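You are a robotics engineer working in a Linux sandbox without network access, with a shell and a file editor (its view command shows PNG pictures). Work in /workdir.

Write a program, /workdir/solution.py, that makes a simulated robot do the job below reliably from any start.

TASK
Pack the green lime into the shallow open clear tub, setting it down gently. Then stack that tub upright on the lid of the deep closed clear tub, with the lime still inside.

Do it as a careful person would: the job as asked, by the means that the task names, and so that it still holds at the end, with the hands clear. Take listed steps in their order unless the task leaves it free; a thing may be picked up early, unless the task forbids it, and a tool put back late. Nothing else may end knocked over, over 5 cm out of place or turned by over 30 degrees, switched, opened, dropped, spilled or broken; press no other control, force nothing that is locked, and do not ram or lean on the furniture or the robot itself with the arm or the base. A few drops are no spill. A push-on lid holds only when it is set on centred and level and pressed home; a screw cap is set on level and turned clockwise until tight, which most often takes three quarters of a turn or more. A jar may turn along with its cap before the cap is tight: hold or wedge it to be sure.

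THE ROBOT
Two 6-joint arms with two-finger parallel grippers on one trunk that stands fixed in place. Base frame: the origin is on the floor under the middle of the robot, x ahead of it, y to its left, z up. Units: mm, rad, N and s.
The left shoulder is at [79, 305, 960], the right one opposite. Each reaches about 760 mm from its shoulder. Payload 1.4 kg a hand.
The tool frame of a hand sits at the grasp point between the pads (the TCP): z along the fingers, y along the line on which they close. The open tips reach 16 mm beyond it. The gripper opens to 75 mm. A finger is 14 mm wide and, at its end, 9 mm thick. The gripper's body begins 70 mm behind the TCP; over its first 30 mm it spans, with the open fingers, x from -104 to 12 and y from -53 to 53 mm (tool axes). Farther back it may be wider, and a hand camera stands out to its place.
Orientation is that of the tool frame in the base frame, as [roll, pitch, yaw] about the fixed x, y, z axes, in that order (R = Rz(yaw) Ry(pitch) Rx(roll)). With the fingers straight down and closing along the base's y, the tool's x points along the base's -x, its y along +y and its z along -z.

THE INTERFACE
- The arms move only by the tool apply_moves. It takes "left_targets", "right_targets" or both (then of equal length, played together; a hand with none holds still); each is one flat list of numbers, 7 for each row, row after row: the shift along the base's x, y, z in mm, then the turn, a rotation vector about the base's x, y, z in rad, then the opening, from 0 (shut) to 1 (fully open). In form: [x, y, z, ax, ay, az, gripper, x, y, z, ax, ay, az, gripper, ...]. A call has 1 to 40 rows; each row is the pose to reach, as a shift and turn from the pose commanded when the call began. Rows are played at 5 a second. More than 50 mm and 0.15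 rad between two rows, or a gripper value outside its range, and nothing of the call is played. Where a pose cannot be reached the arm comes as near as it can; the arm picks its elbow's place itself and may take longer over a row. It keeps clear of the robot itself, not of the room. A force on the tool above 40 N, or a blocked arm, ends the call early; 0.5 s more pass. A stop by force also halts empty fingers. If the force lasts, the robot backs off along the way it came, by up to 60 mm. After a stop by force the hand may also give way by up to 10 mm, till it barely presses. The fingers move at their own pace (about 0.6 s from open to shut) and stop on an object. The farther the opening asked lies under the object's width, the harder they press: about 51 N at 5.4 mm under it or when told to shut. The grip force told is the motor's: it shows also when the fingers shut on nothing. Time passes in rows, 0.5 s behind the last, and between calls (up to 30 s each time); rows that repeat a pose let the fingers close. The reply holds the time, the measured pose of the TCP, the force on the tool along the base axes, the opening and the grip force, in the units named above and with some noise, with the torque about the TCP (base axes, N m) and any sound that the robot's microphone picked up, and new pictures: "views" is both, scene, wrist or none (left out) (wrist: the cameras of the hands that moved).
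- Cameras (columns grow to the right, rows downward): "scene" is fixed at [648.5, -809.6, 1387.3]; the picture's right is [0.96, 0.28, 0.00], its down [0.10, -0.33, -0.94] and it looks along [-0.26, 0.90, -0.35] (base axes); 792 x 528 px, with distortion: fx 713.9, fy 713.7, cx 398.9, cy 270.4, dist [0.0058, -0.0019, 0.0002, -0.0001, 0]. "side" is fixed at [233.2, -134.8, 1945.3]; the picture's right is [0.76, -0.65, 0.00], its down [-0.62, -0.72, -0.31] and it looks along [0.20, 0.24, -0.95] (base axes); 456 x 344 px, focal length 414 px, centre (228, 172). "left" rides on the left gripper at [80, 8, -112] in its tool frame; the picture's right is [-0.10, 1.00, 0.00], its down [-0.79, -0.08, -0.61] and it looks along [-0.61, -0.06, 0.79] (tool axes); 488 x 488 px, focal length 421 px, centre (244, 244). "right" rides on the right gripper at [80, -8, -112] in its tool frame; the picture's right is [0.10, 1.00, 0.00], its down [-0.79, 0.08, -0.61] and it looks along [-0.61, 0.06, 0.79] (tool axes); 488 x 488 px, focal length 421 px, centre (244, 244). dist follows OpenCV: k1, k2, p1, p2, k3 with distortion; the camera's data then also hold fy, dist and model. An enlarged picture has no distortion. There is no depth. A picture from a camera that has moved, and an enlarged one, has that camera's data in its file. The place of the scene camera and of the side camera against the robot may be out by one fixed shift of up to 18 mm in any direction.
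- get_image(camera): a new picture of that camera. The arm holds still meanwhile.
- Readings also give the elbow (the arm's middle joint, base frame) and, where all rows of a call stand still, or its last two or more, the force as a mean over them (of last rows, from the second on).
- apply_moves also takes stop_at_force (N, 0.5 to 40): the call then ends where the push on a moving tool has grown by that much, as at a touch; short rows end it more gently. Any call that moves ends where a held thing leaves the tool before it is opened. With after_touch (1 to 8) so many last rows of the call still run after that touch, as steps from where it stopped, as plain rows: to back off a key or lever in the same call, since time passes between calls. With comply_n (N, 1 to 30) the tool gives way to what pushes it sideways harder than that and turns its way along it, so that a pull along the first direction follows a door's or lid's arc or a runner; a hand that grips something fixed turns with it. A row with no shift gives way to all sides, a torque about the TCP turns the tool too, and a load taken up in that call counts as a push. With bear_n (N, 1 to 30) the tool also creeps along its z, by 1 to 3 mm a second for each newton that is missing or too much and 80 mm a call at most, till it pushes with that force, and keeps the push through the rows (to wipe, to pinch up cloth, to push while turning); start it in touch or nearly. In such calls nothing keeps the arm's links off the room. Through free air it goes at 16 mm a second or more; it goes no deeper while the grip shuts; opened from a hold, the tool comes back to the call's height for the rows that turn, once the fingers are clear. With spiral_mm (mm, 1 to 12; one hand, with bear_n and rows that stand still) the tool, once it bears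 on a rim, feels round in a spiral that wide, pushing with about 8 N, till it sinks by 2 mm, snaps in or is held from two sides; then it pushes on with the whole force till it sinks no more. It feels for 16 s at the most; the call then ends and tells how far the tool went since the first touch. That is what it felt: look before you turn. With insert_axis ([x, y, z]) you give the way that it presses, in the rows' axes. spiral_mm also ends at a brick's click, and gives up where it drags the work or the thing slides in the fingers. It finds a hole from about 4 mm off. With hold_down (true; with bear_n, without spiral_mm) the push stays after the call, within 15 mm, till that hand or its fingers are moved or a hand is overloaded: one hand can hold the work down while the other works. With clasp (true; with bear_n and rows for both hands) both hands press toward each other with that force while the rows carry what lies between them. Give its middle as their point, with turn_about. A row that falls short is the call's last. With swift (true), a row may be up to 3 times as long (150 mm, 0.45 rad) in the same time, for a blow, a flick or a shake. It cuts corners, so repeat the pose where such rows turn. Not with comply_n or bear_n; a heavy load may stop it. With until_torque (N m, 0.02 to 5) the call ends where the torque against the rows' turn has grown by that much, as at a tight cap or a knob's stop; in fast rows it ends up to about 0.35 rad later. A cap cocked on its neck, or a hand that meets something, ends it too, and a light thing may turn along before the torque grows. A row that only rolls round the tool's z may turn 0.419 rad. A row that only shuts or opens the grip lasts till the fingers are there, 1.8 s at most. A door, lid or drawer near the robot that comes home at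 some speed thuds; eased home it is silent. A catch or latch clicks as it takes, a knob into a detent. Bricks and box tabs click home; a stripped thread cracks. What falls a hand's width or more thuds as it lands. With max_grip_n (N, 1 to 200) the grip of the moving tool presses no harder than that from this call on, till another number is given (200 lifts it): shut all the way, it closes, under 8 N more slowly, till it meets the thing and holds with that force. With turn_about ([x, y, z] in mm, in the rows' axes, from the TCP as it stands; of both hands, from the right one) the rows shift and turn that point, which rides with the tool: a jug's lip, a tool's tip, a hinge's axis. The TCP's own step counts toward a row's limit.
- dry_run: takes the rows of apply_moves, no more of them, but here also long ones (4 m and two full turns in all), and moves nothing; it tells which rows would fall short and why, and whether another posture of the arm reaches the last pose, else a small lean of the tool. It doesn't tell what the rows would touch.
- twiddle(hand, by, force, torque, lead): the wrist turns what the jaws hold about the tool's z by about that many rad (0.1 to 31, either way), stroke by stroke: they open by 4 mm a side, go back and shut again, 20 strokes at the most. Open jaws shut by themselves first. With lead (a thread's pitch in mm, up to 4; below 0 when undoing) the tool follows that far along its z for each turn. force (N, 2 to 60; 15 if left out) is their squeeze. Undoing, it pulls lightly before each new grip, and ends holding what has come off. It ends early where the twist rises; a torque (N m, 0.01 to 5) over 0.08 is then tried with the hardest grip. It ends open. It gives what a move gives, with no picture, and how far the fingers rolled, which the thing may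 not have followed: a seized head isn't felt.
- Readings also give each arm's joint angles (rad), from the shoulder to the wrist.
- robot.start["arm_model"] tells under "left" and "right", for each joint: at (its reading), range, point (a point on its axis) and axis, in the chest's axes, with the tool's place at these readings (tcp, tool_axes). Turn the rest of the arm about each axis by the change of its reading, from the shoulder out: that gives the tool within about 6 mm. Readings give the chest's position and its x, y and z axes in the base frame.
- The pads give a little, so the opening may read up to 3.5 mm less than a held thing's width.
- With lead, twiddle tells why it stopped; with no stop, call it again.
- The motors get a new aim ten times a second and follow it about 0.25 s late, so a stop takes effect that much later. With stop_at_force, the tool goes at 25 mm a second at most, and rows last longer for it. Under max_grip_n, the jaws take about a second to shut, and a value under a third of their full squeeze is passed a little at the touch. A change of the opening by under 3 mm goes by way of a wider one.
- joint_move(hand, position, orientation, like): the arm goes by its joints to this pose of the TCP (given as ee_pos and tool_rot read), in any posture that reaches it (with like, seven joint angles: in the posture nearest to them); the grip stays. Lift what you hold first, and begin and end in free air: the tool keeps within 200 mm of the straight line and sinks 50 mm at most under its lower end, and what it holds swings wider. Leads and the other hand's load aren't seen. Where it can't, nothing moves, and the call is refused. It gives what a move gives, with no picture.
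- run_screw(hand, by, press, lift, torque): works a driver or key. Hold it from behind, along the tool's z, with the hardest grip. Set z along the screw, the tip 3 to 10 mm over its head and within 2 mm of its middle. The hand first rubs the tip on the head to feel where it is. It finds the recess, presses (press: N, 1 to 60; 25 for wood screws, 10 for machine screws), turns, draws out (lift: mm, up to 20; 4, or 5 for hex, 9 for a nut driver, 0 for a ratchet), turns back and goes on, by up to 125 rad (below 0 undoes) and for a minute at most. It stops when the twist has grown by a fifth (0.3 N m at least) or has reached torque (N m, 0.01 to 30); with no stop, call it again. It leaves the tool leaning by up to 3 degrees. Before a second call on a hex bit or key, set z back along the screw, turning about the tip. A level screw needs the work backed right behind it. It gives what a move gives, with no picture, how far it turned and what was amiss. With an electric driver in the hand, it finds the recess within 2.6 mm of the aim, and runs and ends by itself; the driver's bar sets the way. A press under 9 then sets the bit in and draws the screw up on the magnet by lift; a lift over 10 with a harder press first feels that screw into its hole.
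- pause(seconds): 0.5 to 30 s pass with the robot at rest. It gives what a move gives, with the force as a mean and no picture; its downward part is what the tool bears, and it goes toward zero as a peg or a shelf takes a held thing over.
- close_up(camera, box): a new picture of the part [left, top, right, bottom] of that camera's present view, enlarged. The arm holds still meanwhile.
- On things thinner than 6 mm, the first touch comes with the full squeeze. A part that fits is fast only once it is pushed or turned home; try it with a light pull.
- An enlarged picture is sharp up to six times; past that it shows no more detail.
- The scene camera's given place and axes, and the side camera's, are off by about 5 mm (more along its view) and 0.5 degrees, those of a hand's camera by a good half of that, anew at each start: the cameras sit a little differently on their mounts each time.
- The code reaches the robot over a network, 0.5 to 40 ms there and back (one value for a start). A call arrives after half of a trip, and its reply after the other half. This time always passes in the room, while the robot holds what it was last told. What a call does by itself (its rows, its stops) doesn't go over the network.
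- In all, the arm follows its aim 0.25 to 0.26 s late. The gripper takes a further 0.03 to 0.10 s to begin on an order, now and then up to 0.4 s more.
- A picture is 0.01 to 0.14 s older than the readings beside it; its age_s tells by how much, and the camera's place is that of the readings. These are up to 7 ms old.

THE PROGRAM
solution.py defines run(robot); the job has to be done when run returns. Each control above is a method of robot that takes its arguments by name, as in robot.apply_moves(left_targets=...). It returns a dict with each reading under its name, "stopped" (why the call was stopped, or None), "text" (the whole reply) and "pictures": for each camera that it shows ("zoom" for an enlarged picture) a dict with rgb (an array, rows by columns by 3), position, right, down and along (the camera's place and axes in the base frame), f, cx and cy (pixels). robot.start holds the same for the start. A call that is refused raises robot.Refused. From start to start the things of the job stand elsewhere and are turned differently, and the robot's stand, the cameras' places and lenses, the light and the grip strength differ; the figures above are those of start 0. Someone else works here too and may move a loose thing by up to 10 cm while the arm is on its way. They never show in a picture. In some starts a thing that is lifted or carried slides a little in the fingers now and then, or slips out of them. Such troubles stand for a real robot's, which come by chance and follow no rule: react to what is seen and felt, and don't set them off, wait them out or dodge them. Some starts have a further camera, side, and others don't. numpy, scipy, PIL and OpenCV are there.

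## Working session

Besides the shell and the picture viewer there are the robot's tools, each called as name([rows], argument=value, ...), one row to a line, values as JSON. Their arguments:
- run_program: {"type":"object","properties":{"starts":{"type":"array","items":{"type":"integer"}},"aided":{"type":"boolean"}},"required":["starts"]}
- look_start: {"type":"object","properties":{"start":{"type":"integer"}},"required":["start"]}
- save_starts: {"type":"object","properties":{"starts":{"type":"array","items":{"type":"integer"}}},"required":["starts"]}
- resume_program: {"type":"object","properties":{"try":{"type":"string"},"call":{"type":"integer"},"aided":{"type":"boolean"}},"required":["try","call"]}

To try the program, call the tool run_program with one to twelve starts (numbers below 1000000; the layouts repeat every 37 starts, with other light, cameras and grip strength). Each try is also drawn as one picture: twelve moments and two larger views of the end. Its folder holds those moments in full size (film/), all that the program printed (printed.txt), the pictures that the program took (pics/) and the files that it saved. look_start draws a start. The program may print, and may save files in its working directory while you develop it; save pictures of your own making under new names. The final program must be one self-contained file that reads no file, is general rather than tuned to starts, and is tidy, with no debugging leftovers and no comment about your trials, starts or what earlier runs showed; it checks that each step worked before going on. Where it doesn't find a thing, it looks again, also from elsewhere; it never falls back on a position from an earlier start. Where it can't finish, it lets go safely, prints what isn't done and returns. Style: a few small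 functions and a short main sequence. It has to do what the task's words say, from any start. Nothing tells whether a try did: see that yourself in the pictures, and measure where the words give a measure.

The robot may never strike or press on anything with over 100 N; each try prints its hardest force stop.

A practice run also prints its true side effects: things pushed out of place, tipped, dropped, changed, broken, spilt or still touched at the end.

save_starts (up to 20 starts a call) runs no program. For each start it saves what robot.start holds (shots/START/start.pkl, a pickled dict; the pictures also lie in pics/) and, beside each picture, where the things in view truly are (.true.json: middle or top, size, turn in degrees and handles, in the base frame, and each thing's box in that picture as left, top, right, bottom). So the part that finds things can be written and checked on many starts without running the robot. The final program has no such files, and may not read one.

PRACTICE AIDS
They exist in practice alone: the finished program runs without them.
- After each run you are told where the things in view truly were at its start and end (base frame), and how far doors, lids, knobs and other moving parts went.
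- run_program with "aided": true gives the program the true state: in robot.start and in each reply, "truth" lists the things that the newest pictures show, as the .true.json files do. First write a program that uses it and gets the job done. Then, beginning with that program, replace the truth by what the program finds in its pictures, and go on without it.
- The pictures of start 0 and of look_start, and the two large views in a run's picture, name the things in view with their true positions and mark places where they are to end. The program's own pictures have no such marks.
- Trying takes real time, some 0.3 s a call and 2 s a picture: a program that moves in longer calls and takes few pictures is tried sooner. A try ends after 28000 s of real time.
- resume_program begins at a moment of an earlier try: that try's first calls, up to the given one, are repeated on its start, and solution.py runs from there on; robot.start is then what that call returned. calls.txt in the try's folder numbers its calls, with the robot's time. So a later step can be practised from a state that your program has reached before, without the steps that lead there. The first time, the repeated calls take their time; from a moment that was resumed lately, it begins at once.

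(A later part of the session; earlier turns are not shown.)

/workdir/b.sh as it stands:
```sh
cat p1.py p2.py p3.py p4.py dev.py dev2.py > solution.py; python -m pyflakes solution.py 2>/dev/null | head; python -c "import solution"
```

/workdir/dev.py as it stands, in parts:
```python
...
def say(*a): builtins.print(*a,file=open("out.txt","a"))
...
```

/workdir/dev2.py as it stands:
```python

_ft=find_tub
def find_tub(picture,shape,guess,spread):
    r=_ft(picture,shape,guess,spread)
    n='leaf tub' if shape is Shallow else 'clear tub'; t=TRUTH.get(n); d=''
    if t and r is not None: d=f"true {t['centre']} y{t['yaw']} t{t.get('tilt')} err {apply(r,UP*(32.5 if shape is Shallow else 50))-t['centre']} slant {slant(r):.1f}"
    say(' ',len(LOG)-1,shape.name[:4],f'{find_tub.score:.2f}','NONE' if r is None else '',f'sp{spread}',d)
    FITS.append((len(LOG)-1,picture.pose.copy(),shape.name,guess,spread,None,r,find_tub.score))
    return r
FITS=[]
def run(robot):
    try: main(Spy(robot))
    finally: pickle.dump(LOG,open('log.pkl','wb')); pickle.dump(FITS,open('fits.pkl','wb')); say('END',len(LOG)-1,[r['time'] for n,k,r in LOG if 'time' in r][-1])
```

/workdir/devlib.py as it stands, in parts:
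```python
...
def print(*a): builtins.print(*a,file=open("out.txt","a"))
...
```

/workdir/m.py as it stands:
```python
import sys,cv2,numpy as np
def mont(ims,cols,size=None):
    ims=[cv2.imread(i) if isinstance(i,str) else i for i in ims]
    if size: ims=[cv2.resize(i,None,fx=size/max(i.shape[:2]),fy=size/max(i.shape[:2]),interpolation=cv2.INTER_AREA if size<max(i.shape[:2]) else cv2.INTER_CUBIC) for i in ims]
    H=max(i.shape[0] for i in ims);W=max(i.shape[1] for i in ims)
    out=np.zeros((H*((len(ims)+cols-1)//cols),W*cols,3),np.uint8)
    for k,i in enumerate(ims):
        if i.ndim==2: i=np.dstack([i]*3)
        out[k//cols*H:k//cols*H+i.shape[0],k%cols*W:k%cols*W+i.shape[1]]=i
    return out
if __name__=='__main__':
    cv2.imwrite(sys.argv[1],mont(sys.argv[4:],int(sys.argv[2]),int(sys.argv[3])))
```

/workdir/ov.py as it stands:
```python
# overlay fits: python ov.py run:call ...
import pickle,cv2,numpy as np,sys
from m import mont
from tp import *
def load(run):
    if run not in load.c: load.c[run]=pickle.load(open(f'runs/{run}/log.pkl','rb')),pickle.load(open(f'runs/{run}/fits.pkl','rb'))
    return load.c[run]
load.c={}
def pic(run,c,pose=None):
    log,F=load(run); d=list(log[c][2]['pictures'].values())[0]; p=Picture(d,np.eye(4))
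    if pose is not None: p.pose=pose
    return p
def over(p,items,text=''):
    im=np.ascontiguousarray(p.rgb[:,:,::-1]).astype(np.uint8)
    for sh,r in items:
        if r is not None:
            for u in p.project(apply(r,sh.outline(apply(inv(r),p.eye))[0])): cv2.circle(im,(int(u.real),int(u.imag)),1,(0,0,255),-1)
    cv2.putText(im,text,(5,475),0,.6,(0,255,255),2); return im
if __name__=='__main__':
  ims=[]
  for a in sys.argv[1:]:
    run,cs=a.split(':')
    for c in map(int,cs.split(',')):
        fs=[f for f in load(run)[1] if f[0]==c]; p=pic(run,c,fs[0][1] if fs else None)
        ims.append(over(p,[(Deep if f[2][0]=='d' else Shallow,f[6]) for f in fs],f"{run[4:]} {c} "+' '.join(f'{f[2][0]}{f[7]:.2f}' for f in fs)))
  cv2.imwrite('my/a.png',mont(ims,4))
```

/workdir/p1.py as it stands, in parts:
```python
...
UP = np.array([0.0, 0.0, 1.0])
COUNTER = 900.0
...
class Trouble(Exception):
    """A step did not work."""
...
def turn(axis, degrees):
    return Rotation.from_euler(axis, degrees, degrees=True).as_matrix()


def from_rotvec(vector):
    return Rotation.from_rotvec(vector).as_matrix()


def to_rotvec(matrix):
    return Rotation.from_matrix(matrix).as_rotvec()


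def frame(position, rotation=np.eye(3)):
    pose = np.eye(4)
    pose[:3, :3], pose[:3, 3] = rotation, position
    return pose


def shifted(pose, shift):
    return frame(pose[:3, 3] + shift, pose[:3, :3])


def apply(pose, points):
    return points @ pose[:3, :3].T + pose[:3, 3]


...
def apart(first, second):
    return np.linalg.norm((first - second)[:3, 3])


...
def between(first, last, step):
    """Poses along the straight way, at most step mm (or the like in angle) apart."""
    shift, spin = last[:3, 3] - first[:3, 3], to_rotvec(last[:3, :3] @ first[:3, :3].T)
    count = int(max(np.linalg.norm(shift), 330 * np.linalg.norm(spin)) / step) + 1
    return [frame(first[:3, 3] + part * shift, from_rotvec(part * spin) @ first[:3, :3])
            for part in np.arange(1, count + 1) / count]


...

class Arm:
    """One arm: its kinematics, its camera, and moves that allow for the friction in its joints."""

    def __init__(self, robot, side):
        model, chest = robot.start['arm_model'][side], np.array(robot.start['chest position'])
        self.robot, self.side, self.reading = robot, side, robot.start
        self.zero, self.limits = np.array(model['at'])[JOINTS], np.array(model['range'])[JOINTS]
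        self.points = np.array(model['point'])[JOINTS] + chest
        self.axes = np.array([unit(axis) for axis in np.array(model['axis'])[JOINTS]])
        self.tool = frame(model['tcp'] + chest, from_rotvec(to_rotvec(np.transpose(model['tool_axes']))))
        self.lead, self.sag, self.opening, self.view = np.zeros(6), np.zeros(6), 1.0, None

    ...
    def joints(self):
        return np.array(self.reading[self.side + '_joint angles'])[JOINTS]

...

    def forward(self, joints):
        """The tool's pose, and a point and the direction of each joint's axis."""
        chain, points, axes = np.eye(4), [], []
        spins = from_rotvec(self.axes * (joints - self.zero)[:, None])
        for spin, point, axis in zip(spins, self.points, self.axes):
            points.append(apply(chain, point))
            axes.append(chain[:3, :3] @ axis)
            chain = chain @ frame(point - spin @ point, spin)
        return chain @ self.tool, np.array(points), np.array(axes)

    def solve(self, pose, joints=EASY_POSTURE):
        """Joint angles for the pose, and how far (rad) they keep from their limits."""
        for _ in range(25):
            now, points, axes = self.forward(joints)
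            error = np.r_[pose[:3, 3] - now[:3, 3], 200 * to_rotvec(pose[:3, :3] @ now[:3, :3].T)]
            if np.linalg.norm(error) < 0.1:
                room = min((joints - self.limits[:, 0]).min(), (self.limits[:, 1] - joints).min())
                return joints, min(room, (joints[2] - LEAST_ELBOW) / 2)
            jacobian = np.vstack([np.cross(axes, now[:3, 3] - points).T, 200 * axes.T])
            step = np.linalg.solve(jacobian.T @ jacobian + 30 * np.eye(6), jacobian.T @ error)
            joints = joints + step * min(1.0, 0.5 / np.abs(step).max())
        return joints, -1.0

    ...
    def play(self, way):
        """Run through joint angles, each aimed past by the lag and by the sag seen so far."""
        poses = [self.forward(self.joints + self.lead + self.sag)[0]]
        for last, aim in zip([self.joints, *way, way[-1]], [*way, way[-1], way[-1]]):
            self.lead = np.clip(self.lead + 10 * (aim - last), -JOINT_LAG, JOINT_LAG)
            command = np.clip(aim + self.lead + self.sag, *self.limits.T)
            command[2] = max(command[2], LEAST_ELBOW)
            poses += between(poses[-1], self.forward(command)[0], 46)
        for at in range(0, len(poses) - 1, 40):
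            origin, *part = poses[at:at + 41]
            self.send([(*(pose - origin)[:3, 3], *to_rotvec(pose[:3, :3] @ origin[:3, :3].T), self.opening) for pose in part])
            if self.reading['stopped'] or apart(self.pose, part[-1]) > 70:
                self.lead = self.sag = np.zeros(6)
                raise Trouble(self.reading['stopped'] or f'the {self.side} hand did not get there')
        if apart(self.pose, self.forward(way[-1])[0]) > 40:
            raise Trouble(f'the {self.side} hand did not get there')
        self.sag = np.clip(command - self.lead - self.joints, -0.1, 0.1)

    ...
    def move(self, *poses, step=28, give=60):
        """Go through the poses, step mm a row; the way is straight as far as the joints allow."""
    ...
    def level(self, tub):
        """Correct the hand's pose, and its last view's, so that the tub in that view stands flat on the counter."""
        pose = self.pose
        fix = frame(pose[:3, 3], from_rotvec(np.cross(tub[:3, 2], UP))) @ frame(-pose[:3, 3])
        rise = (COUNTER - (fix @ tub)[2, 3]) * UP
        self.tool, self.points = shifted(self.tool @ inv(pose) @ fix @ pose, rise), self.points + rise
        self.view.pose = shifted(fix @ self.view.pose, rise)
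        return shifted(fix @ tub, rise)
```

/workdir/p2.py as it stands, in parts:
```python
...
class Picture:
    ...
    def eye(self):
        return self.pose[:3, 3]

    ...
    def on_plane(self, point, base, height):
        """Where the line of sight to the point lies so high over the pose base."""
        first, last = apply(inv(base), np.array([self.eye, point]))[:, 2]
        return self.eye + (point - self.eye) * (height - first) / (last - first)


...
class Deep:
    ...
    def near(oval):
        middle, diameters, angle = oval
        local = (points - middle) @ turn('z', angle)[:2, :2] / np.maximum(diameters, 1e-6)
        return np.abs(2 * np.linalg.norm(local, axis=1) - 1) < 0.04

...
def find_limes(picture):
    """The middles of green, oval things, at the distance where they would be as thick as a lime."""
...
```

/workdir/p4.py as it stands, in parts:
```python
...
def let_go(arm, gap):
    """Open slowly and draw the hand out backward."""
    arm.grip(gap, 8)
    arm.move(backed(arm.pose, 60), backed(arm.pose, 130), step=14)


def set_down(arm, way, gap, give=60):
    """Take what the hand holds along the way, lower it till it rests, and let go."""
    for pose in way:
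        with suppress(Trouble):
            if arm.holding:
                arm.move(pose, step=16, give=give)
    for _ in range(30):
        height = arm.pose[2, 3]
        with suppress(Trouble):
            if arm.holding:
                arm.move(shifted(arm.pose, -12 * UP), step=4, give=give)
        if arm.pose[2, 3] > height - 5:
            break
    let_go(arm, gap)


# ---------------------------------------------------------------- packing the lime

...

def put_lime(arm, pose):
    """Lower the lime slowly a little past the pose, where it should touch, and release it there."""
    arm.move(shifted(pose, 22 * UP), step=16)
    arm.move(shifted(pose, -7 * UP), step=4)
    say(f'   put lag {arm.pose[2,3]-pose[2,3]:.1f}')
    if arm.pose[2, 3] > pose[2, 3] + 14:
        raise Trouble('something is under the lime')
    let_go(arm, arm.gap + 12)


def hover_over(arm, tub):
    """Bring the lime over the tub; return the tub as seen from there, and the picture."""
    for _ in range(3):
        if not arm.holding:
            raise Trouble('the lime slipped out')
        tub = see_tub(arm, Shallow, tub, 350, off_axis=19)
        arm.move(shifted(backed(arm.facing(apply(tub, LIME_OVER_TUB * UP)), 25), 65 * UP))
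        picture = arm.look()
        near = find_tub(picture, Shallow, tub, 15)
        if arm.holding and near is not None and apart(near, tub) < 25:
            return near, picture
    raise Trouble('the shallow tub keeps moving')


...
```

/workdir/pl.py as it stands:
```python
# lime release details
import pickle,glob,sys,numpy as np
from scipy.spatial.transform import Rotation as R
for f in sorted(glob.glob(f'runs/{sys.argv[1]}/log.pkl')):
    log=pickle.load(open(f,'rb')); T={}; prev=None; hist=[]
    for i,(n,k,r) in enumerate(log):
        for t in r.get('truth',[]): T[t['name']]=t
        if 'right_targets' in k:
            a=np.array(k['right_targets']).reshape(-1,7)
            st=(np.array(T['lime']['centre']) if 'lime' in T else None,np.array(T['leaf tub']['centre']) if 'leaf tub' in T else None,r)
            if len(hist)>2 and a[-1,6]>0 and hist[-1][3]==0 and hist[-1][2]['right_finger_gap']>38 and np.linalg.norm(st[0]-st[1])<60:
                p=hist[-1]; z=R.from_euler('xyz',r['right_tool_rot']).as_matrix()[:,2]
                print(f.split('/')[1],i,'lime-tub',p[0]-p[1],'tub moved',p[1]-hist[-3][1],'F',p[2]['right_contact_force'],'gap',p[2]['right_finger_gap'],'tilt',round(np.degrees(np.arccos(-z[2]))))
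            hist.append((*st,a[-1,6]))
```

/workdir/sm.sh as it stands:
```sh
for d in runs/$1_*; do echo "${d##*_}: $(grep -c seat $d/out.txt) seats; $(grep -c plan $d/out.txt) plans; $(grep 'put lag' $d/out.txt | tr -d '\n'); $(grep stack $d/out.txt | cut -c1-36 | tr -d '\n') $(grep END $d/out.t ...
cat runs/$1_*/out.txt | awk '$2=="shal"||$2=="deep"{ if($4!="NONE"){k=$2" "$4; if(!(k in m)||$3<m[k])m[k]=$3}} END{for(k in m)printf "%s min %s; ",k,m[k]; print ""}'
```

```bash
cd /workdir; cat > t8.py <<'E'
from ov import *
import glob,os
from scipy.spatial.transform import Rotation as R
ims=[]
for f in sorted(glob.glob('runs/02[34]*/fits.pkl')):
    run=f.split('/')[1]; log,F=load(run)
    for c,pose,name,guess,spread,ay,r,sc in F:
        if name[0]=='s' and spread==15 and r is not None:
            rd=log[c-1][2]; read=frame(rd['right_ee_pos'],R.from_euler('xyz',rd['right_tool_rot']).as_matrix())
            p=pic(run,c); L=[apply(inv(read),l) for l in find_limes(p)]
            T={t['name']:np.array(t['centre']) for t in log[c][2]['truth']}
            pp=pic(run,c,pose); lw=find_limes(pp)
            rel=(lw[0]-apply(r,32.5*UP))-(T['lime']-T['leaf tub']) if lw else None
            print(run,c,'held',L[:2],'tub z',round(r[2,3]),'far z',round(guess[2,3]),'relerr',rel)
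            if run[4:] in('start29','start30','start26') : ims.append(over(pp,[(Shallow,r)],run))
cv2.imwrite('my/a.png',mont(ims,4))
E
python t8.py; python - <<'E'
import pickle,glob,numpy as np
for f in sorted(glob.glob('/workdir/runs/02[234]*/log.pkl')):
    log=pickle.load(open(f,'rb')); o=[]; prev=None
    for i,(n,k,r) in enumerate(log):
        s=[x for x in k if 'targets' in x]
        if s:
            h=s[0][:-8]; a=np.array(k[s[0]]).reshape(-1,7)
            if len(a)==6 and a[-1,6]==0 and -20<a[-1,2]<-8 and abs(a[2,2]-a[1,2]+3)<1 and np.hypot(*a[-1,:2])<9:
                t=[t['centre'][2] for t in r.get('truth',[]) if t['name']=='leaf tub']
                if t and t[0]<1000: o.append((i,round(r[h+'_ee_pos'][2]-prev[h+'_ee_pos'][2],1),t[0]))
            prev=r
    if o: print(f.split('/')[3],o[:9])
E
```

```text
023_start14 19 held [array([ 3.3, -0. ,  6.2]), array([3.1, 0. , 6.7])] tub z 900 far z 900 relerr [-0.3  0.  -4.2]
023_start16 19 held [array([ 5.8,  1.1, -0.4]), array([ 5.8,  1.1, -0.3])] tub z 901 far z 900 relerr [-2.  -2.5 -1.6]
023_start17 19 held [array([ 0.5,  3.4, -0.1]), array([ 0.8,  3.4, -0.7])] tub z 901 far z 900 relerr [-4.1 -2.3 -0.4]
023_start18 17 held [array([3.9, 3.1, 0.1]), array([ 4.1,  3.1, -0.3])] tub z 900 far z 900 relerr [-3.2  0.9 -0.9]
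023_start19 19 held [array([-0. ,  1.6, -0.4]), array([-0.3,  1.7,  0.1])] tub z 902 far z 900 relerr [ 0.8 -0.6 -2.4]
023_start20 17 held [array([ 0.1,  3.1, -3.7]), array([-0.1,  3.1, -3.4])] tub z 902 far z 900 relerr [-10.   -0.5   4.3]
023_start21 107 held [array([-2.3,  3. ,  1.9]), array([-2.2,  3. ,  1.8])] tub z 907 far z 900 relerr [-1.8 -0.3  0.8]
023_start22 19 held [array([2.4, 3.4, 1.2]), array([2.5, 3.4, 1.1])] tub z 897 far z 900 relerr [-8.7 -3.9 -2.1]
023_start23 17 held [array([-3. , -2. ,  6.4]), array([-3.6, -1.7,  7.5])] tub z 900 far z 900 relerr [ 2.8  4.  -9.2]
023_start24 17 held [array([ 1.5, -0.7, -4.2]), array([ 1.6, -0.7, -4.4])] tub z 902 far z 900 relerr [-1.3 -2.  -1.9]
024_start21 41 held [array([9.7, 2.2, 0.7]), array([9.7, 2.3, 0.6])] tub z 903 far z 900 relerr [-3.  -1.3 -1.5]
024_start25 17 held [array([ 1.3, -1.8, -1. ]), array([ 1.5, -1.7, -1.2])] tub z 900 far z 900 relerr [ 0.3 -2.2 -2.6]
024_start26 17 held [array([ 5.1, -0.1, -4.5]), array([ 5.4,  0.2, -4.7])] tub z 912 far z 900 relerr [-2.8 -2.1 -3.6]
024_start27 17 held [array([ 3.3,  2.9, -2.4]), array([ 3.4,  3. , -2.6])] tub z 900 far z 900 relerr [-3.1  0.6 -1.2]
024_start28 19 held [array([ 3.1,  0.8, -0.6]), array([ 3.3, -0.3, -1.8])] tub z 901 far z 900 relerr [-2.  -8.4 -0.4]
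024_start29 17 held [array([-2.7, -0.6,  9.5]), array([-3. , -0.4,  9.9])] tub z 881 far z 900 relerr [ 6.1  4.8 -1.3]
024_start29 41 held [array([-0.5, -0.6, 13.9]), array([-0.2, -0.6, 13.5])] tub z 897 far z 900 relerr [ 1.5 -0.7 -4.2]
024_start30 17 held [array([ 0.3, -4.6,  9.9]), array([ 1.6, -5.9,  7.5])] tub z 899 far z 900 relerr [ 2.1  1.9 -4.3]
024_start31 17 held [array([ 5.1,  0.2, 10.6]), array([ 5.2,  0.2, 10.4])] tub z 899 far z 900 relerr [-1.  -0.5 -3.2]
024_start32 19 held [array([4.7, 3.3, 1.6]), array([4.5, 3.1, 2.1])] tub z 901 far z 900 relerr [-4.2 -1.6 -0.4]
024_start33 19 held [array([-2.3, -0.8,  4.4]), array([-2.6, -0.8,  5. ])] tub z 899 far z 900 relerr [-0.8 -0.7 -4.1]
022_start22 [(45, -1.0, 932.0), (73, -5.7, 933.0), (74, -0.9, 933.0), (101, -11.6, 935.0), (129, -10.1, 934.0), (130, -2.2, 933.0), (157, -13.4, 935.0), (158, -3.4, 934.0), (185, -10.2, 937.0)]
022_start9 [(45, -6.4, 933.0), (46, 0.3, 935.0)]
023_start21 [(48, -12.2, 932.0), (49, -2.6, 932.0), (88, -10.0, 932.0), (89, -1.4, 932.0)]
023_start22 [(46, -12.5, 941.0), (47, -7.6, 934.0), (48, -0.5, 934.0)]
024_start26 [(45, -9.8, 935.0)]
024_start28 [(47, -8.1, 933.0), (48, -0.1, 933.0)]
024_start31 [(46, -9.6, 942.0), (47, -8.8, 934.0), (48, -0.1, 935.0)]
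```

```bash
cd /workdir; cat > t9.py <<'E'
from ov import *
import glob,os
from scipy.spatial.transform import Rotation as R
res={k:[] for k in 'raw tool preroll kalman'.split()}
for f in sorted(glob.glob('runs/02[234]*/fits.pkl')):
    run=f.split('/')[1]; log,F=load(run); st=log[0][2]
    for side in('left','right'):
        arm=Arm(types.SimpleNamespace(start=st),side); obs=[]
        for c,pose,name,guess,spread,ay,r,sc in F:
            if r is None or log[c][0]!='get_image' or log[c][1]['camera']!=side or spread<50 or r[2,3]>960: continue
            rd=next(log[i][2] for i in range(c,-1,-1) if side+'_ee_pos' in log[i][2]); arm.reading=rd
            read=frame(rd[side+'_ee_pos'],R.from_euler('xyz',rd[side+'_tool_rot']).as_matrix())
            raw=arm.pose@inv(read)@pic(run,c).pose; t=raw@inv(pose)@r
            e=np.cross(t[:3,2],UP)[:2]; P,pts,ax=arm.forward(arm.joints)
            pre=P[:3,:3]@turn('z',0)@from_rotvec(-(P[:3,:3].T@ax[5])*arm.joints[5])
            obs.append((e,P[:3,:3],pre,ax))
        x=np.zeros(8); C=np.diag(np.radians([.5,.7,1,2,2,2,.5,.5])**2); a=np.zeros(3); b=np.zeros(3)
        for i,(e,Rt,Rp,ax) in enumerate(obs):
            H=np.c_[ax.T,Rt[:,:2]][:2]
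            if i:
                for k,pr in(('raw',np.zeros(2)),('tool',(Rt@a)[:2]),('preroll',(Rp@b)[:2]),('kalman',H@x)): res[k].append(np.degrees(np.linalg.norm(e-pr)))
            a=a+Rt.T@np.r_[e-(Rt@a)[:2],0]; b=b+Rp.T@np.r_[e-(Rp@b)[:2],0]
            C=C+np.eye(8)*np.radians(.3)**2
            K=C@H.T@inv(H@C@H.T+np.eye(2)*np.radians(.3)**2); x=x+K@(e-H@x); C=C-K@H@C
for k,v in res.items(): print(k,len(v),np.percentile(v,[50,75,90,97,100]))
E
python t9.py
```

```text
raw 219 [2.6 4.  5.  6.5 8.4]
tool 219 [0.9 2.  3.3 4.7 7.5]
preroll 219 [0.8 1.4 2.1 3.3 4.6]
kalman 219 [0.6 1.1 1.9 3.  4.5]
```

```bash
cd /workdir; python - <<'E'
s=open('p1.py').read()
a=s.index("    def forward(self, joints):"); b=s.index("    def solve(")
s=s[:a]+'''    def chain(self, joints):
        """The tool's pose as the motors have it, and a point and the direction of each joint's axis."""
        link, points, axes = np.eye(4), [], []
        spins = from_rotvec(self.axes * (joints - self.zero)[:, None])
        for spin, point, axis in zip(spins, self.points, self.axes):
            points.append(apply(link, point))
            axes.append(link[:3, :3] @ axis)
            link = link @ frame(point - spin @ point, spin)
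        return link @ self.tool, np.array(points), np.array(axes)

    def forward(self, joints):
        """The same, with the tool turned by the flex that was seen in the wrist."""
        pose, points, axes = self.chain(joints)
        return frame(pose[:3, 3], from_rotvec(self.flex @ wrist_axes(axes)) @ pose[:3, :3]), points, axes

'''+s[b:]
s=s.replace('''class Arm:
''','''def wrist_axes(axes):
    return np.array([axes[4], axes[5], np.cross(axes[4], axes[5])])


class Arm:
''')
s=s.replace("self.lead, self.sag, self.opening, self.view = np.zeros(6), np.zeros(6), 1.0, None","self.lead, self.sag, self.flex = np.zeros(6), np.zeros(6), np.zeros(3)\n        self.opening, self.view = 1.0, None")
s=s.replace("poses = [self.forward(self.joints + self.lead + self.sag)[0]]","poses = [self.chain(self.joints + self.lead + self.sag)[0]]")
s=s.replace("between(poses[-1], self.forward(command)[0], 46)","between(poses[-1], self.chain(command)[0], 46)")
a=s.index("        pose = self.pose\n        fix =")
s=s[:a]+'''        pose, _, axes = self.forward(self.joints)
        fix = frame(pose[:3, 3], from_rotvec(np.cross(tub[:3, 2], UP))) @ frame(-pose[:3, 3])
        rise, wrist = (COUNTER - (fix @ tub)[2, 3]) * UP, wrist_axes(axes)
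        self.flex = to_rotvec(fix[:3, :3] @ from_rotvec(self.flex @ wrist)) @ inv(wrist)
        self.tool, self.points = shifted(self.tool, rise), self.points + rise
        self.view.pose = shifted(fix @ self.view.pose, rise)
        return shifted(fix @ tub, rise)


'''
open('p1.py','w').write(s)

s=open('p4.py').read()
a=s.index("def set_down("); b=s.index("# ---------------------------------------------------------------- packing the lime")
s=s[:a]+'''def lower(arm, give=60):
    """Sink slowly, step by step, till the hand no longer follows: what it holds has come to rest."""
    for _ in range(40):
        start = arm.pose
        with suppress(Trouble):
            if arm.holding:
                arm.move(shifted(start, -10 * UP), step=4, give=give)
        if arm.pose[2, 3] > start[2, 3] - 4.5:
            break


def set_down(arm, way, gap, give=60):
    """Take what the hand holds along the way, lower it till it rests, and let go."""
    for pose in way:
        with suppress(Trouble):
            if arm.holding:
                arm.move(pose, step=16, give=give)
    lower(arm, give)
    let_go(arm, gap)


'''+s[b:]
a=s.index("def put_lime("); b=s.index("def hover_over(")
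s=s[:a]+'''def put_lime(arm, pose):
    """Lower the lime till it touches, which it should at about the pose, and release it there."""
    arm.move(shifted(pose, 25 * UP), step=16)
    arm.move(shifted(pose, 3 * UP), step=4)
    lower(arm)
    say(f'   put lag {arm.pose[2,3]-pose[2,3]:.1f}')
    if arm.pose[2, 3] > pose[2, 3] + 18:
        raise Trouble('something is under the lime')
    let_go(arm, arm.gap + 12)


'''+s[b:]
s=s.replace("""        if arm.holding and near is not None and apart(near, tub) < 25:
            return near, picture
""","""        if arm.holding and near is not None:
            near[:3, 3] = picture.on_plane(near[:3, 3], tub, 0)
            if apart(near, tub) < 25:
                return near, picture
""")
open('p4.py','w').write(s)
E
sh b.sh; sed -n '/^class Arm/,$p' p1.py | sed -n 1,75p
```

```text
class Arm:
    """One arm: its kinematics, its camera, and moves that allow for the friction in its joints."""

    def __init__(self, robot, side):
        model, chest = robot.start['arm_model'][side], np.array(robot.start['chest position'])
        self.robot, self.side, self.reading = robot, side, robot.start
        self.zero, self.limits = np.array(model['at'])[JOINTS], np.array(model['range'])[JOINTS]
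        self.points = np.array(model['point'])[JOINTS] + chest
        self.axes = np.array([unit(axis) for axis in np.array(model['axis'])[JOINTS]])
        self.tool = frame(model['tcp'] + chest, from_rotvec(to_rotvec(np.transpose(model['tool_axes']))))
        self.lead, self.sag, self.flex = np.zeros(6), np.zeros(6), np.zeros(3)
        self.opening, self.view = 1.0, None

    @property
    def joints(self):
        return np.array(self.reading[self.side + '_joint angles'])[JOINTS]

    @property
    def pose(self):
        return self.forward(self.joints)[0]

    @property
    def gap(self):
        return self.reading[self.side + '_finger_gap']

    @property
    def holding(self):
        return self.opening == 0 and self.gap > 5

    def chain(self, joints):
        """The tool's pose as the motors have it, and a point and the direction of each joint's axis."""
        link, points, axes = np.eye(4), [], []
        spins = from_rotvec(self.axes * (joints - self.zero)[:, None])
        for spin, point, axis in zip(spins, self.points, self.axes):
            points.append(apply(link, point))
            axes.append(link[:3, :3] @ axis)
            link = link @ frame(point - spin @ point, spin)
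        return link @ self.tool, np.array(points), np.array(axes)

    def forward(self, joints):
        """The same, with the tool turned by the flex that was seen in the wrist."""
        pose, points, axes = self.chain(joints)
        return frame(pose[:3, 3], from_rotvec(self.flex @ wrist_axes(axes)) @ pose[:3, :3]), points, axes

    def solve(self, pose, joints=EASY_POSTURE):
        """Joint angles for the pose, and how far (rad) they keep from their limits."""
        for _ in range(25):
            now, points, axes = self.forward(joints)
            error = np.r_[pose[:3, 3] - now[:3, 3], 200 * to_rotvec(pose[:3, :3] @ now[:3, :3].T)]
            if np.linalg.norm(error) < 0.1:
                room = min((joints - self.limits[:, 0]).min(), (self.limits[:, 1] - joints).min())
                return joints, min(room, (joints[2] - LEAST_ELBOW) / 2)
            jacobian = np.vstack([np.cross(axes, now[:3, 3] - points).T, 200 * axes.T])
            step = np.linalg.solve(jacobian.T @ jacobian + 30 * np.eye(6), jacobian.T @ error)
            joints = joints + step * min(1.0, 0.5 / np.abs(step).max())
        return joints, -1.0

    def send(self, rows, **options):
        """Play rows of shift, turn and opening."""
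        try:
            self.reading = self.robot.apply_moves(**{self.side + '_targets': np.ravel(rows).tolist()}, **options)
        except self.robot.Refused as refusal:
            raise Trouble(str(refusal)) from None

    def play(self, way):
        """Run through joint angles, each aimed past by the lag and by the sag seen so far."""
        poses = [self.chain(self.joints + self.lead + self.sag)[0]]
        for last, aim in zip([self.joints, *way, way[-1]], [*way, way[-1], way[-1]]):
            self.lead = np.clip(self.lead + 10 * (aim - last), -JOINT_LAG, JOINT_LAG)
            command = np.clip(aim + self.lead + self.sag, *self.limits.T)
            command[2] = max(command[2], LEAST_ELBOW)
            poses += between(poses[-1], self.chain(command)[0], 46)
        for at in range(0, len(poses) - 1, 40):
            origin, *part = poses[at:at + 41]
            self.send([(*(pose - origin)[:3, 3], *to_rotvec(pose[:3, :3] @ origin[:3, :3].T), self.opening) for pose in part])
```

run_program(starts=[34,35,36,4,6,7,10,15,30,31], aided=true)

```text
start 34: the program ran to its end; ended at 212 s after 70 calls; force stops 0; side effects: none; picture: runs/025_start34/film.png
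truly, at the start (base frame, mm): lime middle [683.0, -258.0, 923.0], turned -160.0 degrees; leaf tub middle [472.0, 31.0, 932.0], turned 82.0 degrees; tub lid middle [540.0, 330.0, 1006.0], turned -90.0 degrees; clear tub middle [540.0, 330.0, 950.0], turned -90.0 degrees; cloth drawer middle [577.0, 88.0, 731.0], slid to 0.0 (shut 0.0, open 380.0); sponge middle [715.0, -420.0, 916.0]; chicory leaf middle [503.0, 670.0, 907.0], turned -88.0 degrees; hard cheese middle [716.0, -152.0, 918.0], turned -75.0 degrees; baking drawer middle [577.0, 622.0, 731.0], slid to 0.0 (shut 0.0, open 380.0)
truly, at the end (base frame, mm): lime middle [537.0, 329.0, 1042.0], turned -121.0 degrees; leaf tub middle [540.0, 328.0, 1047.0], turned 89.0 degrees; tub lid middle [540.0, 330.0, 1006.0], turned -90.0 degrees; clear tub middle [540.0, 330.0, 950.0], turned -90.0 degrees
truly, parts that move: cloth drawer slides from 0 (shut) to 380 (open) mm: 0 at the start, 0 to 0 on the way, 0 at the end; baking drawer slides from 0 (shut) to 380 (open) mm: 0 at the start, 0 to 0 on the way, 0 at the end; dial turns from 0 (shut) to 355 (open) degrees: 0 at the start, 0 to 0 on the way, 0 at the end
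The lime is in the shallow tub, and that stands on the lid.

start 35: the program ran to its end; ended at 217 s after 73 calls; force stops 0; side effects: none; picture: runs/025_start35/film.png
truly, at the start (base frame, mm): lime middle [530.0, -287.0, 923.0], turned -135.0 degrees; leaf tub middle [503.0, -108.0, 932.0], turned -170.0 degrees; tub lid middle [540.0, 330.0, 1006.0], turned -90.0 degrees; clear tub middle [540.0, 330.0, 950.0], turned -90.0 degrees; cloth drawer middle [577.0, 88.0, 731.0], slid to 0.0 (shut 0.0, open 380.0); sponge middle [715.0, -420.0, 916.0]; hard cheese middle [716.0, -152.0, 918.0], turned -75.0 degrees; baking drawer middle [577.0, 622.0, 731.0], slid to 0.0 (shut 0.0, open 380.0)
truly, at the end (base frame, mm): lime middle [539.0, 326.0, 1042.0], turned -134.0 degrees; leaf tub middle [534.0, 317.0, 1047.0], turned 179.0 degrees; tub lid middle [540.0, 330.0, 1006.0], turned -90.0 degrees; clear tub middle [540.0, 330.0, 950.0], turned -90.0 degrees
truly, parts that move: cloth drawer slides from 0 (shut) to 380 (open) mm: 0 at the start, 0 to 0 on the way, 0 at the end; baking drawer slides from 0 (shut) to 380 (open) mm: 0 at the start, 0 to 0 on the way, 0 at the end; dial turns from 0 (shut) to 355 (open) degrees: 0 at the start, 0 to 0 on the way, 0 at the end
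The lime is in the shallow tub, and that stands on the lid.

start 36: the program ran to its end; ended at 200 s after 66 calls; force stops 0; side effects: none; picture: runs/025_start36/film.png
truly, at the start (base frame, mm): lime middle [525.0, -316.0, 923.0], turned 123.0 degrees; leaf tub middle [588.0, 8.0, 932.0], turned 163.0 degrees; tub lid middle [590.0, 280.0, 1006.0], turned -90.0 degrees; clear tub middle [590.0, 280.0, 950.0], turned -90.0 degrees; chicory leaf middle [553.0, 620.0, 907.0], turned -88.0 degrees; cloth drawer middle [627.0, 38.0, 731.0], slid to 0.0 (shut 0.0, open 380.0); baking drawer middle [627.0, 572.0, 731.0], slid to 0.0 (shut 0.0, open 380.0)
truly, at the end (base frame, mm): lime middle [596.0, 279.0, 1042.0], turned 170.0 degrees; leaf tub middle [591.0, 274.0, 1047.0], turned -179.0 degrees; tub lid middle [590.0, 280.0, 1006.0], turned -90.0 degrees; clear tub middle [590.0, 280.0, 950.0], turned -90.0 degrees
truly, parts that move: cloth drawer slides from 0 (shut) to 380 (open) mm: 0 at the start, 0 to 0 on the way, 0 at the end; baking drawer slides from 0 (shut) to 380 (open) mm: 0 at the start, 0 to 0 on the way, 0 at the end; dial turns from 0 (shut) to 355 (open) degrees: 0 at the start, 0 to 0 on the way, 0 at the end
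The lime is in the shallow tub, and that stands on the lid.

start 4: the program ran to its end; ended at 194 s after 66 calls; force stops 0; side effects: none; picture: runs/025_start4/film.png
truly, at the start (base frame, mm): lime middle [493.0, -172.0, 923.0], turned 120.0 degrees; leaf tub middle [581.0, 16.0, 932.0], turned -160.0 degrees; tub lid middle [590.0, 280.0, 1006.0], turned -90.0 degrees; clear tub middle [590.0, 280.0, 950.0], turned -90.0 degrees; chicory leaf middle [553.0, 620.0, 907.0], turned -88.0 degrees; cloth drawer middle [627.0, 38.0, 731.0], slid to 0.0 (shut 0.0, open 380.0); baking drawer middle [627.0, 572.0, 731.0], slid to 0.0 (shut 0.0, open 380.0)
truly, at the end (base frame, mm): lime middle [598.0, 270.0, 1042.0], turned 113.0 degrees; leaf tub middle [586.0, 273.0, 1047.0], turned 179.0 degrees; tub lid middle [590.0, 280.0, 1006.0], turned -90.0 degrees; clear tub middle [590.0, 280.0, 950.0], turned -90.0 degrees; chicory leaf middle [553.0, 620.0, 907.0], turned -88.0 degrees
truly, parts that move: cloth drawer slides from 0 (shut) to 380 (open) mm: 0 at the start, 0 to 0 on the way, 0 at the end; baking drawer slides from 0 (shut) to 380 (open) mm: 0 at the start, 0 to 0 on the way, 0 at the end; dial turns from 0 (shut) to 355 (open) degrees: 0 at the start, 0 to 0 on the way, 0 at the end
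The lime is in the shallow tub, and that stands on the lid.

start 6: the program ran to its end; ended at 208 s after 68 calls; force stops 0; side effects: none; picture: runs/025_start6/film.png
truly, at the start (base frame, mm): lime middle [477.0, -220.0, 923.0], turned 104.0 degrees; leaf tub middle [472.0, -52.0, 932.0], turned 14.0 degrees; tub lid middle [490.0, 280.0, 1006.0], turned -90.0 degrees; clear tub middle [490.0, 280.0, 950.0], turned -90.0 degrees; chicory leaf middle [453.0, 620.0, 907.0], turned -88.0 degrees; baking drawer middle [527.0, 572.0, 731.0], slid to 0.0 (shut 0.0, open 380.0); chicory leaf middle [533.0, 620.0, 906.0], turned -88.0 degrees; sponge middle [665.0, -470.0, 916.0]; hard cheese middle [666.0, -202.0, 918.0], turned -75.0 degrees; chicory leaf middle [493.0, 761.0, 906.0], turned -88.0 degrees; cloth drawer middle [527.0, 38.0, 731.0], slid to 0.0 (shut 0.0, open 380.0); tin drawer middle [527.0, 572.0, 559.0], slid to 0.0 (shut 0.0, open 380.0)
truly, at the end (base frame, mm): lime middle [498.0, 281.0, 1042.0], turned 107.0 degrees; leaf tub middle [487.0, 278.0, 1047.0], turned -1.0 degrees; tub lid middle [490.0, 280.0, 1006.0], turned -90.0 degrees; clear tub middle [490.0, 280.0, 950.0], turned -90.0 degrees; chicory leaf middle [453.0, 620.0, 907.0], turned -88.0 degrees; hard cheese middle [666.0, -202.0, 918.0], turned -75.0 degrees; chicory leaf middle [533.0, 620.0, 906.0], turned -88.0 degrees; sponge middle [665.0, -470.0, 916.0]
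truly, parts that move: baking drawer slides from 0 (shut) to 380 (open) mm: 0 at the start, 0 to 0 on the way, 0 at the end; cloth drawer slides from 0 (shut) to 380 (open) mm: 0 at the start, 0 to 0 on the way, 0 at the end; tin drawer slides from 0 (shut) to 380 (open) mm: 0 at the start, 0 to 0 on the way, 0 at the end; dial turns from 0 (shut) to 355 (open) degrees: 0 at the start, 0 to 0 on the way, 0 at the end
The lime is in the shallow tub, and that stands on the lid.

start 7: the program ran to its end; ended at 329 s after 118 calls; force stops 0; side effects: none; picture: runs/025_start7/film.png
truly, at the start (base frame, mm): lime middle [612.0, -345.0, 923.0], turned 65.0 degrees; leaf tub middle [476.0, -69.0, 932.0], turned -168.0 degrees; tub lid middle [540.0, 230.0, 1006.0], turned -90.0 degrees; clear tub middle [540.0, 230.0, 950.0], turned -90.0 degrees; baking drawer middle [577.0, 522.0, 731.0], slid to 0.0 (shut 0.0, open 380.0); hard cheese middle [716.0, -252.0, 918.0], turned -75.0 degrees; cloth drawer middle [577.0, -12.0, 731.0], slid to 0.0 (shut 0.0, open 380.0)
truly, at the end (base frame, mm): lime middle [567.0, 228.0, 1042.0], turned 82.0 degrees; leaf tub middle [524.0, 223.0, 1047.0], turned -180.0 degrees; tub lid middle [539.0, 229.0, 1006.0], turned -90.0 degrees; clear tub middle [540.0, 230.0, 950.0], turned -90.0 degrees; chicory leaf middle [503.0, 570.0, 907.0], turned -88.0 degrees; chicory leaf middle [583.0, 570.0, 906.0], turned -88.0 degrees
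truly, parts that move: baking drawer slides from 0 (shut) to 380 (open) mm: 0 at the start, 0 to 0 on the way, 0 at the end; cloth drawer slides from 0 (shut) to 380 (open) mm: 0 at the start, 0 to 0 on the way, 0 at the end; dial turns from 0 (shut) to 355 (open) degrees: 0 at the start, 0 to 0 on the way, 0 at the end
The lime is in the shallow tub, and that stands on the lid.

start 10: the program ran to its end; ended at 304 s after 101 calls; force stops 0; side effects: none; picture: runs/025_start10/film.png
truly, at the start (base frame, mm): lime middle [519.0, -473.0, 923.0], turned -46.0 degrees; leaf tub middle [522.0, 4.0, 932.0], turned 9.0 degrees; tub lid middle [540.0, 230.0, 1006.0], turned -90.0 degrees; clear tub middle [540.0, 230.0, 950.0], turned -90.0 degrees; chicory leaf middle [503.0, 570.0, 907.0], turned -88.0 degrees; baking drawer middle [577.0, 522.0, 731.0], slid to 0.0 (shut 0.0, open 380.0); sponge middle [715.0, -520.0, 916.0]; low dariole mould middle [674.0, -768.0, 922.0], turned -90.0 degrees; cloth drawer middle [577.0, -12.0, 731.0], slid to 0.0 (shut 0.0, open 380.0)
truly, at the end (base frame, mm): lime middle [540.0, 227.0, 1042.0], turned 4.0 degrees; leaf tub middle [536.0, 227.0, 1047.0], turned 0.0 degrees; tub lid middle [540.0, 230.0, 1006.0], turned -90.0 degrees; clear tub middle [540.0, 230.0, 950.0], turned -90.0 degrees; chicory leaf middle [503.0, 570.0, 907.0], turned -88.0 degrees; chicory leaf middle [583.0, 570.0, 906.0], turned -88.0 degrees
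truly, parts that move: baking drawer slides from 0 (shut) to 380 (open) mm: 0 at the start, 0 to 0 on the way, 0 at the end; cloth drawer slides from 0 (shut) to 380 (open) mm: 0 at the start, 0 to 0 on the way, 0 at the end; dial turns from 0 (shut) to 355 (open) degrees: 0 at the start, 0 to 0 on the way, 0 at the end; plating tongs leg turns from 0 (shut) to 8 (open) degrees: -0 at the start, -0 to -0 on the way, -0 at the end
The lime is in the shallow tub, and that stands on the lid.

start 15: the program ran to its end; ended at 483 s after 165 calls; force stops 0; side effects: none; picture: runs/025_start15/film.png
truly, at the start (base frame, mm): lime middle [489.0, -294.0, 923.0], turned 167.0 degrees; leaf tub middle [553.0, -111.0, 932.0], turned -97.0 degrees; tub lid middle [590.0, 280.0, 1006.0], turned -90.0 degrees; clear tub middle [590.0, 280.0, 950.0], turned -90.0 degrees; cloth drawer middle [627.0, 38.0, 731.0], slid to 0.0 (shut 0.0, open 380.0); baking drawer middle [627.0, 572.0, 731.0], slid to 0.0 (shut 0.0, open 380.0)
truly, at the end (base frame, mm): lime middle [613.0, 284.0, 1043.0], turned -158.0 degrees; leaf tub middle [580.0, 274.0, 1047.0], turned -90.0 degrees; tub lid middle [590.0, 279.0, 1006.0], turned -90.0 degrees; clear tub middle [591.0, 280.0, 950.0], turned -90.0 degrees
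truly, parts that move: cloth drawer slides from 0 (shut) to 380 (open) mm: 0 at the start, 0 to 0 on the way, 0 at the end; baking drawer slides from 0 (shut) to 380 (open) mm: 0 at the start, 0 to 0 on the way, 0 at the end; dial turns from 0 (shut) to 355 (open) degrees: 0 at the start, 0 to 0 on the way, 0 at the end
The lime is in the shallow tub, and that stands on the lid.

start 30: the program ran to its end; ended at 205 s after 72 calls; force stops 0; side effects: none; picture: runs/025_start30/film.png
truly, at the start (base frame, mm): lime middle [554.0, -249.0, 923.0], turned 29.0 degrees; leaf tub middle [563.0, 2.0, 932.0], turned 14.0 degrees; tub lid middle [590.0, 280.0, 1006.0], turned -90.0 degrees; clear tub middle [590.0, 280.0, 950.0], turned -90.0 degrees; cloth drawer middle [627.0, 38.0, 731.0], slid to 0.0 (shut 0.0, open 380.0); baking drawer middle [627.0, 572.0, 731.0], slid to 0.0 (shut 0.0, open 380.0)
truly, at the end (base frame, mm): lime middle [597.0, 269.0, 1042.0], turned 39.0 degrees; leaf tub middle [589.0, 279.0, 1048.0], turned 0.0 degrees; tub lid middle [590.0, 280.0, 1006.0], turned -90.0 degrees; clear tub middle [590.0, 280.0, 950.0], turned -90.0 degrees; chicory leaf middle [553.0, 620.0, 907.0], turned -88.0 degrees
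truly, parts that move: cloth drawer slides from 0 (shut) to 380 (open) mm: 0 at the start, 0 to 0 on the way, 0 at the end; baking drawer slides from 0 (shut) to 380 (open) mm: 0 at the start, 0 to 0 on the way, 0 at the end; dial turns from 0 (shut) to 355 (open) degrees: 0 at the start, 0 to 0 on the way, 0 at the end
The lime is in the shallow tub, and that stands on the lid.

start 31: the program ran to its end; ended at 608 s after 158 calls; force stops 0; side effects: none; picture: runs/025_start31/film.png
truly, at the start (base frame, mm): lime middle [554.0, -366.0, 923.0], turned -21.0 degrees; leaf tub middle [598.0, 9.0, 932.0], turned -124.0 degrees; tub lid middle [590.0, 230.0, 1006.0], turned -90.0 degrees; clear tub middle [590.0, 230.0, 950.0], turned -90.0 degrees; chicory leaf middle [553.0, 570.0, 907.0], turned -88.0 degrees; baking drawer middle [627.0, 522.0, 731.0], slid to 0.0 (shut 0.0, open 380.0); chicory leaf middle [633.0, 570.0, 906.0], turned -88.0 degrees; sponge middle [765.0, -520.0, 916.0]
truly, at the end (base frame, mm): lime middle [639.0, 196.0, 1033.0], turned 102.0 degrees; leaf tub middle [600.0, 228.0, 1047.0], turned -91.0 degrees; tub lid middle [590.0, 230.0, 1006.0], turned -90.0 degrees; clear tub middle [590.0, 230.0, 950.0], turned -90.0 degrees; chicory leaf middle [553.0, 570.0, 907.0], turned -88.0 degrees; dial middle [800.0, -130.0, 948.0], turned to 0.0 degrees (shut 0.0, open 355.0); kitchen timer middle [800.0, -130.0, 917.0], turned -90.0 degrees
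truly, parts that move: baking drawer slides from 0 (shut) to 380 (open) mm: 0 at the start, 0 to 0 on the way, 0 at the end; dial turns from 0 (shut) to 355 (open) degrees: 0 at the start, 0 to 0 on the way, 0 at the end; cloth drawer slides from 0 (shut) to 380 (open) mm: 0 at the start, 0 to 0 on the way, 0 at the end
Not done.
```

```bash
cd /workdir; sh sm.sh 025; python pl.py '025*'
```

```text
start10: 6 seats; 2 plans;    put lag -1.9;    stack [  1.7  -3.1 113.8] 1.45157 END 101 304.2
start15: 16 seats; 3 plans;    put lag -2.7;    stack [  4.   -9.1 111.9] 1.17785 END 165 482.9
TROUBLE 73 the left hand did not get there
TROUBLE 121 the left hand did not get there
start30: 6 seats; 1 plans;    put lag -1.2;    stack [  2.8   1.1 111.8] 2.12221 END 72 204.8
start31: 3 seats; 3 plans;    put lag -1.8;    stack [  0.6   4.  113.6] 10.8410   stack [  1.4   4.1 116.1] 10.5523   stack [  1.5   3.6 115.6] 10.9890   stack [  0.4   3.8 116.8] 10.8597 END 158 605.1
TROUBLE 80 the tub slid in the fingers
TROUBLE 121 no hand can take the shallow tub from where it is
TROUBLE 131 no hand can take the shallow tub from where it is
   # 137  ["right hand out of reach, approached as far as the arm can: row 38 (row 38: the arm can't take that pose from this posture; short
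TROUBLE 140 no hand can take the shallow tub from where it is
TROUBLE 148 the right hand did not get there
TROUBLE 150 the right hand did not get there
TROUBLE 158 no hand can take the shallow tub from where it is
start34: 4 seats; 1 plans;    put lag 0.6;    stack [ -0.6   2.  111.7] 1.64041 END 70 212.3
start35: 5 seats; 1 plans;    put lag -2.9;    stack [ 10.4  -3.8 112.1] 2.07481 END 73 216.6
start36: 3 seats; 1 plans;    put lag 0.3;    stack [  3.9   0.6 112.5] 2.37264 END 66 199.9
start4: 3 seats; 1 plans;    put lag 2.7;    stack [ -8.    2.4 113. ] 2.47291 END 66 193.7
start6: 3 seats; 1 plans;    put lag 0.6;    stack [ -0.7   2.  112.8] 1.00407 END 68 208.1
start7: 10 seats; 2 plans;    put lag -1.2;    stack [-10.5  13.2 111.6] 5.02036 END 118 329.3
TROUBLE 72 the left hand did not get there
shal sp50 min 0.54; deep sp50 min 0.34; shal sp15 min 0.35; deep sp15 min 0.36; deep sp130 min 0.43; shal sp130 min 0.37; shal sp30 min 0.40; shal sp40 min 0.45; 
025_start10 21 lime-tub [ 4.  0. -5.] tub moved [0. 0. 0.] F [5.5, 3.9, 2.4] gap 46.0 tilt 33
025_start15 24 lime-tub [ 6. -3. -5.] tub moved [2. 1. 0.] F [2.3, 0.8, 6.0] gap 44.9 tilt 36
025_start30 21 lime-tub [ 9. -6. -5.] tub moved [0. 0. 0.] F [-4.3, -1.8, -2.6] gap 45.7 tilt 33
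025_start31 22 lime-tub [ 2.  1. -4.] tub moved [0. 0. 0.] F [6.2, 4.6, 1.5] gap 44.9 tilt 44
025_start34 23 lime-tub [ 0.  3. -3.] tub moved [1. 1. 0.] F [4.2, 3.8, 3.2] gap 44.9 tilt 34
025_start35 24 lime-tub [ 3.  9. -4.] tub moved [1. 0. 0.] F [0.2, -0.2, 4.4] gap 47.6 tilt 39
025_start36 21 lime-tub [ 3. -1. -4.] tub moved [ 0. -1.  0.] F [7.1, 4.5, 2.0] gap 51.4 tilt 42
025_start4 21 lime-tub [ 9.  0. -4.] tub moved [0. 0. 0.] F [4.4, 3.0, 2.0] gap 54.6 tilt 41
025_start6 23 lime-tub [11.  6. -5.] tub moved [0. 0. 0.] F [3.6, 1.9, 4.5] gap 55.3 tilt 31
025_start7 23 lime-tub [ 4.  2. -5.] tub moved [0. 0. 0.] F [0.6, 1.0, 3.8] gap 50.8 tilt 30
```

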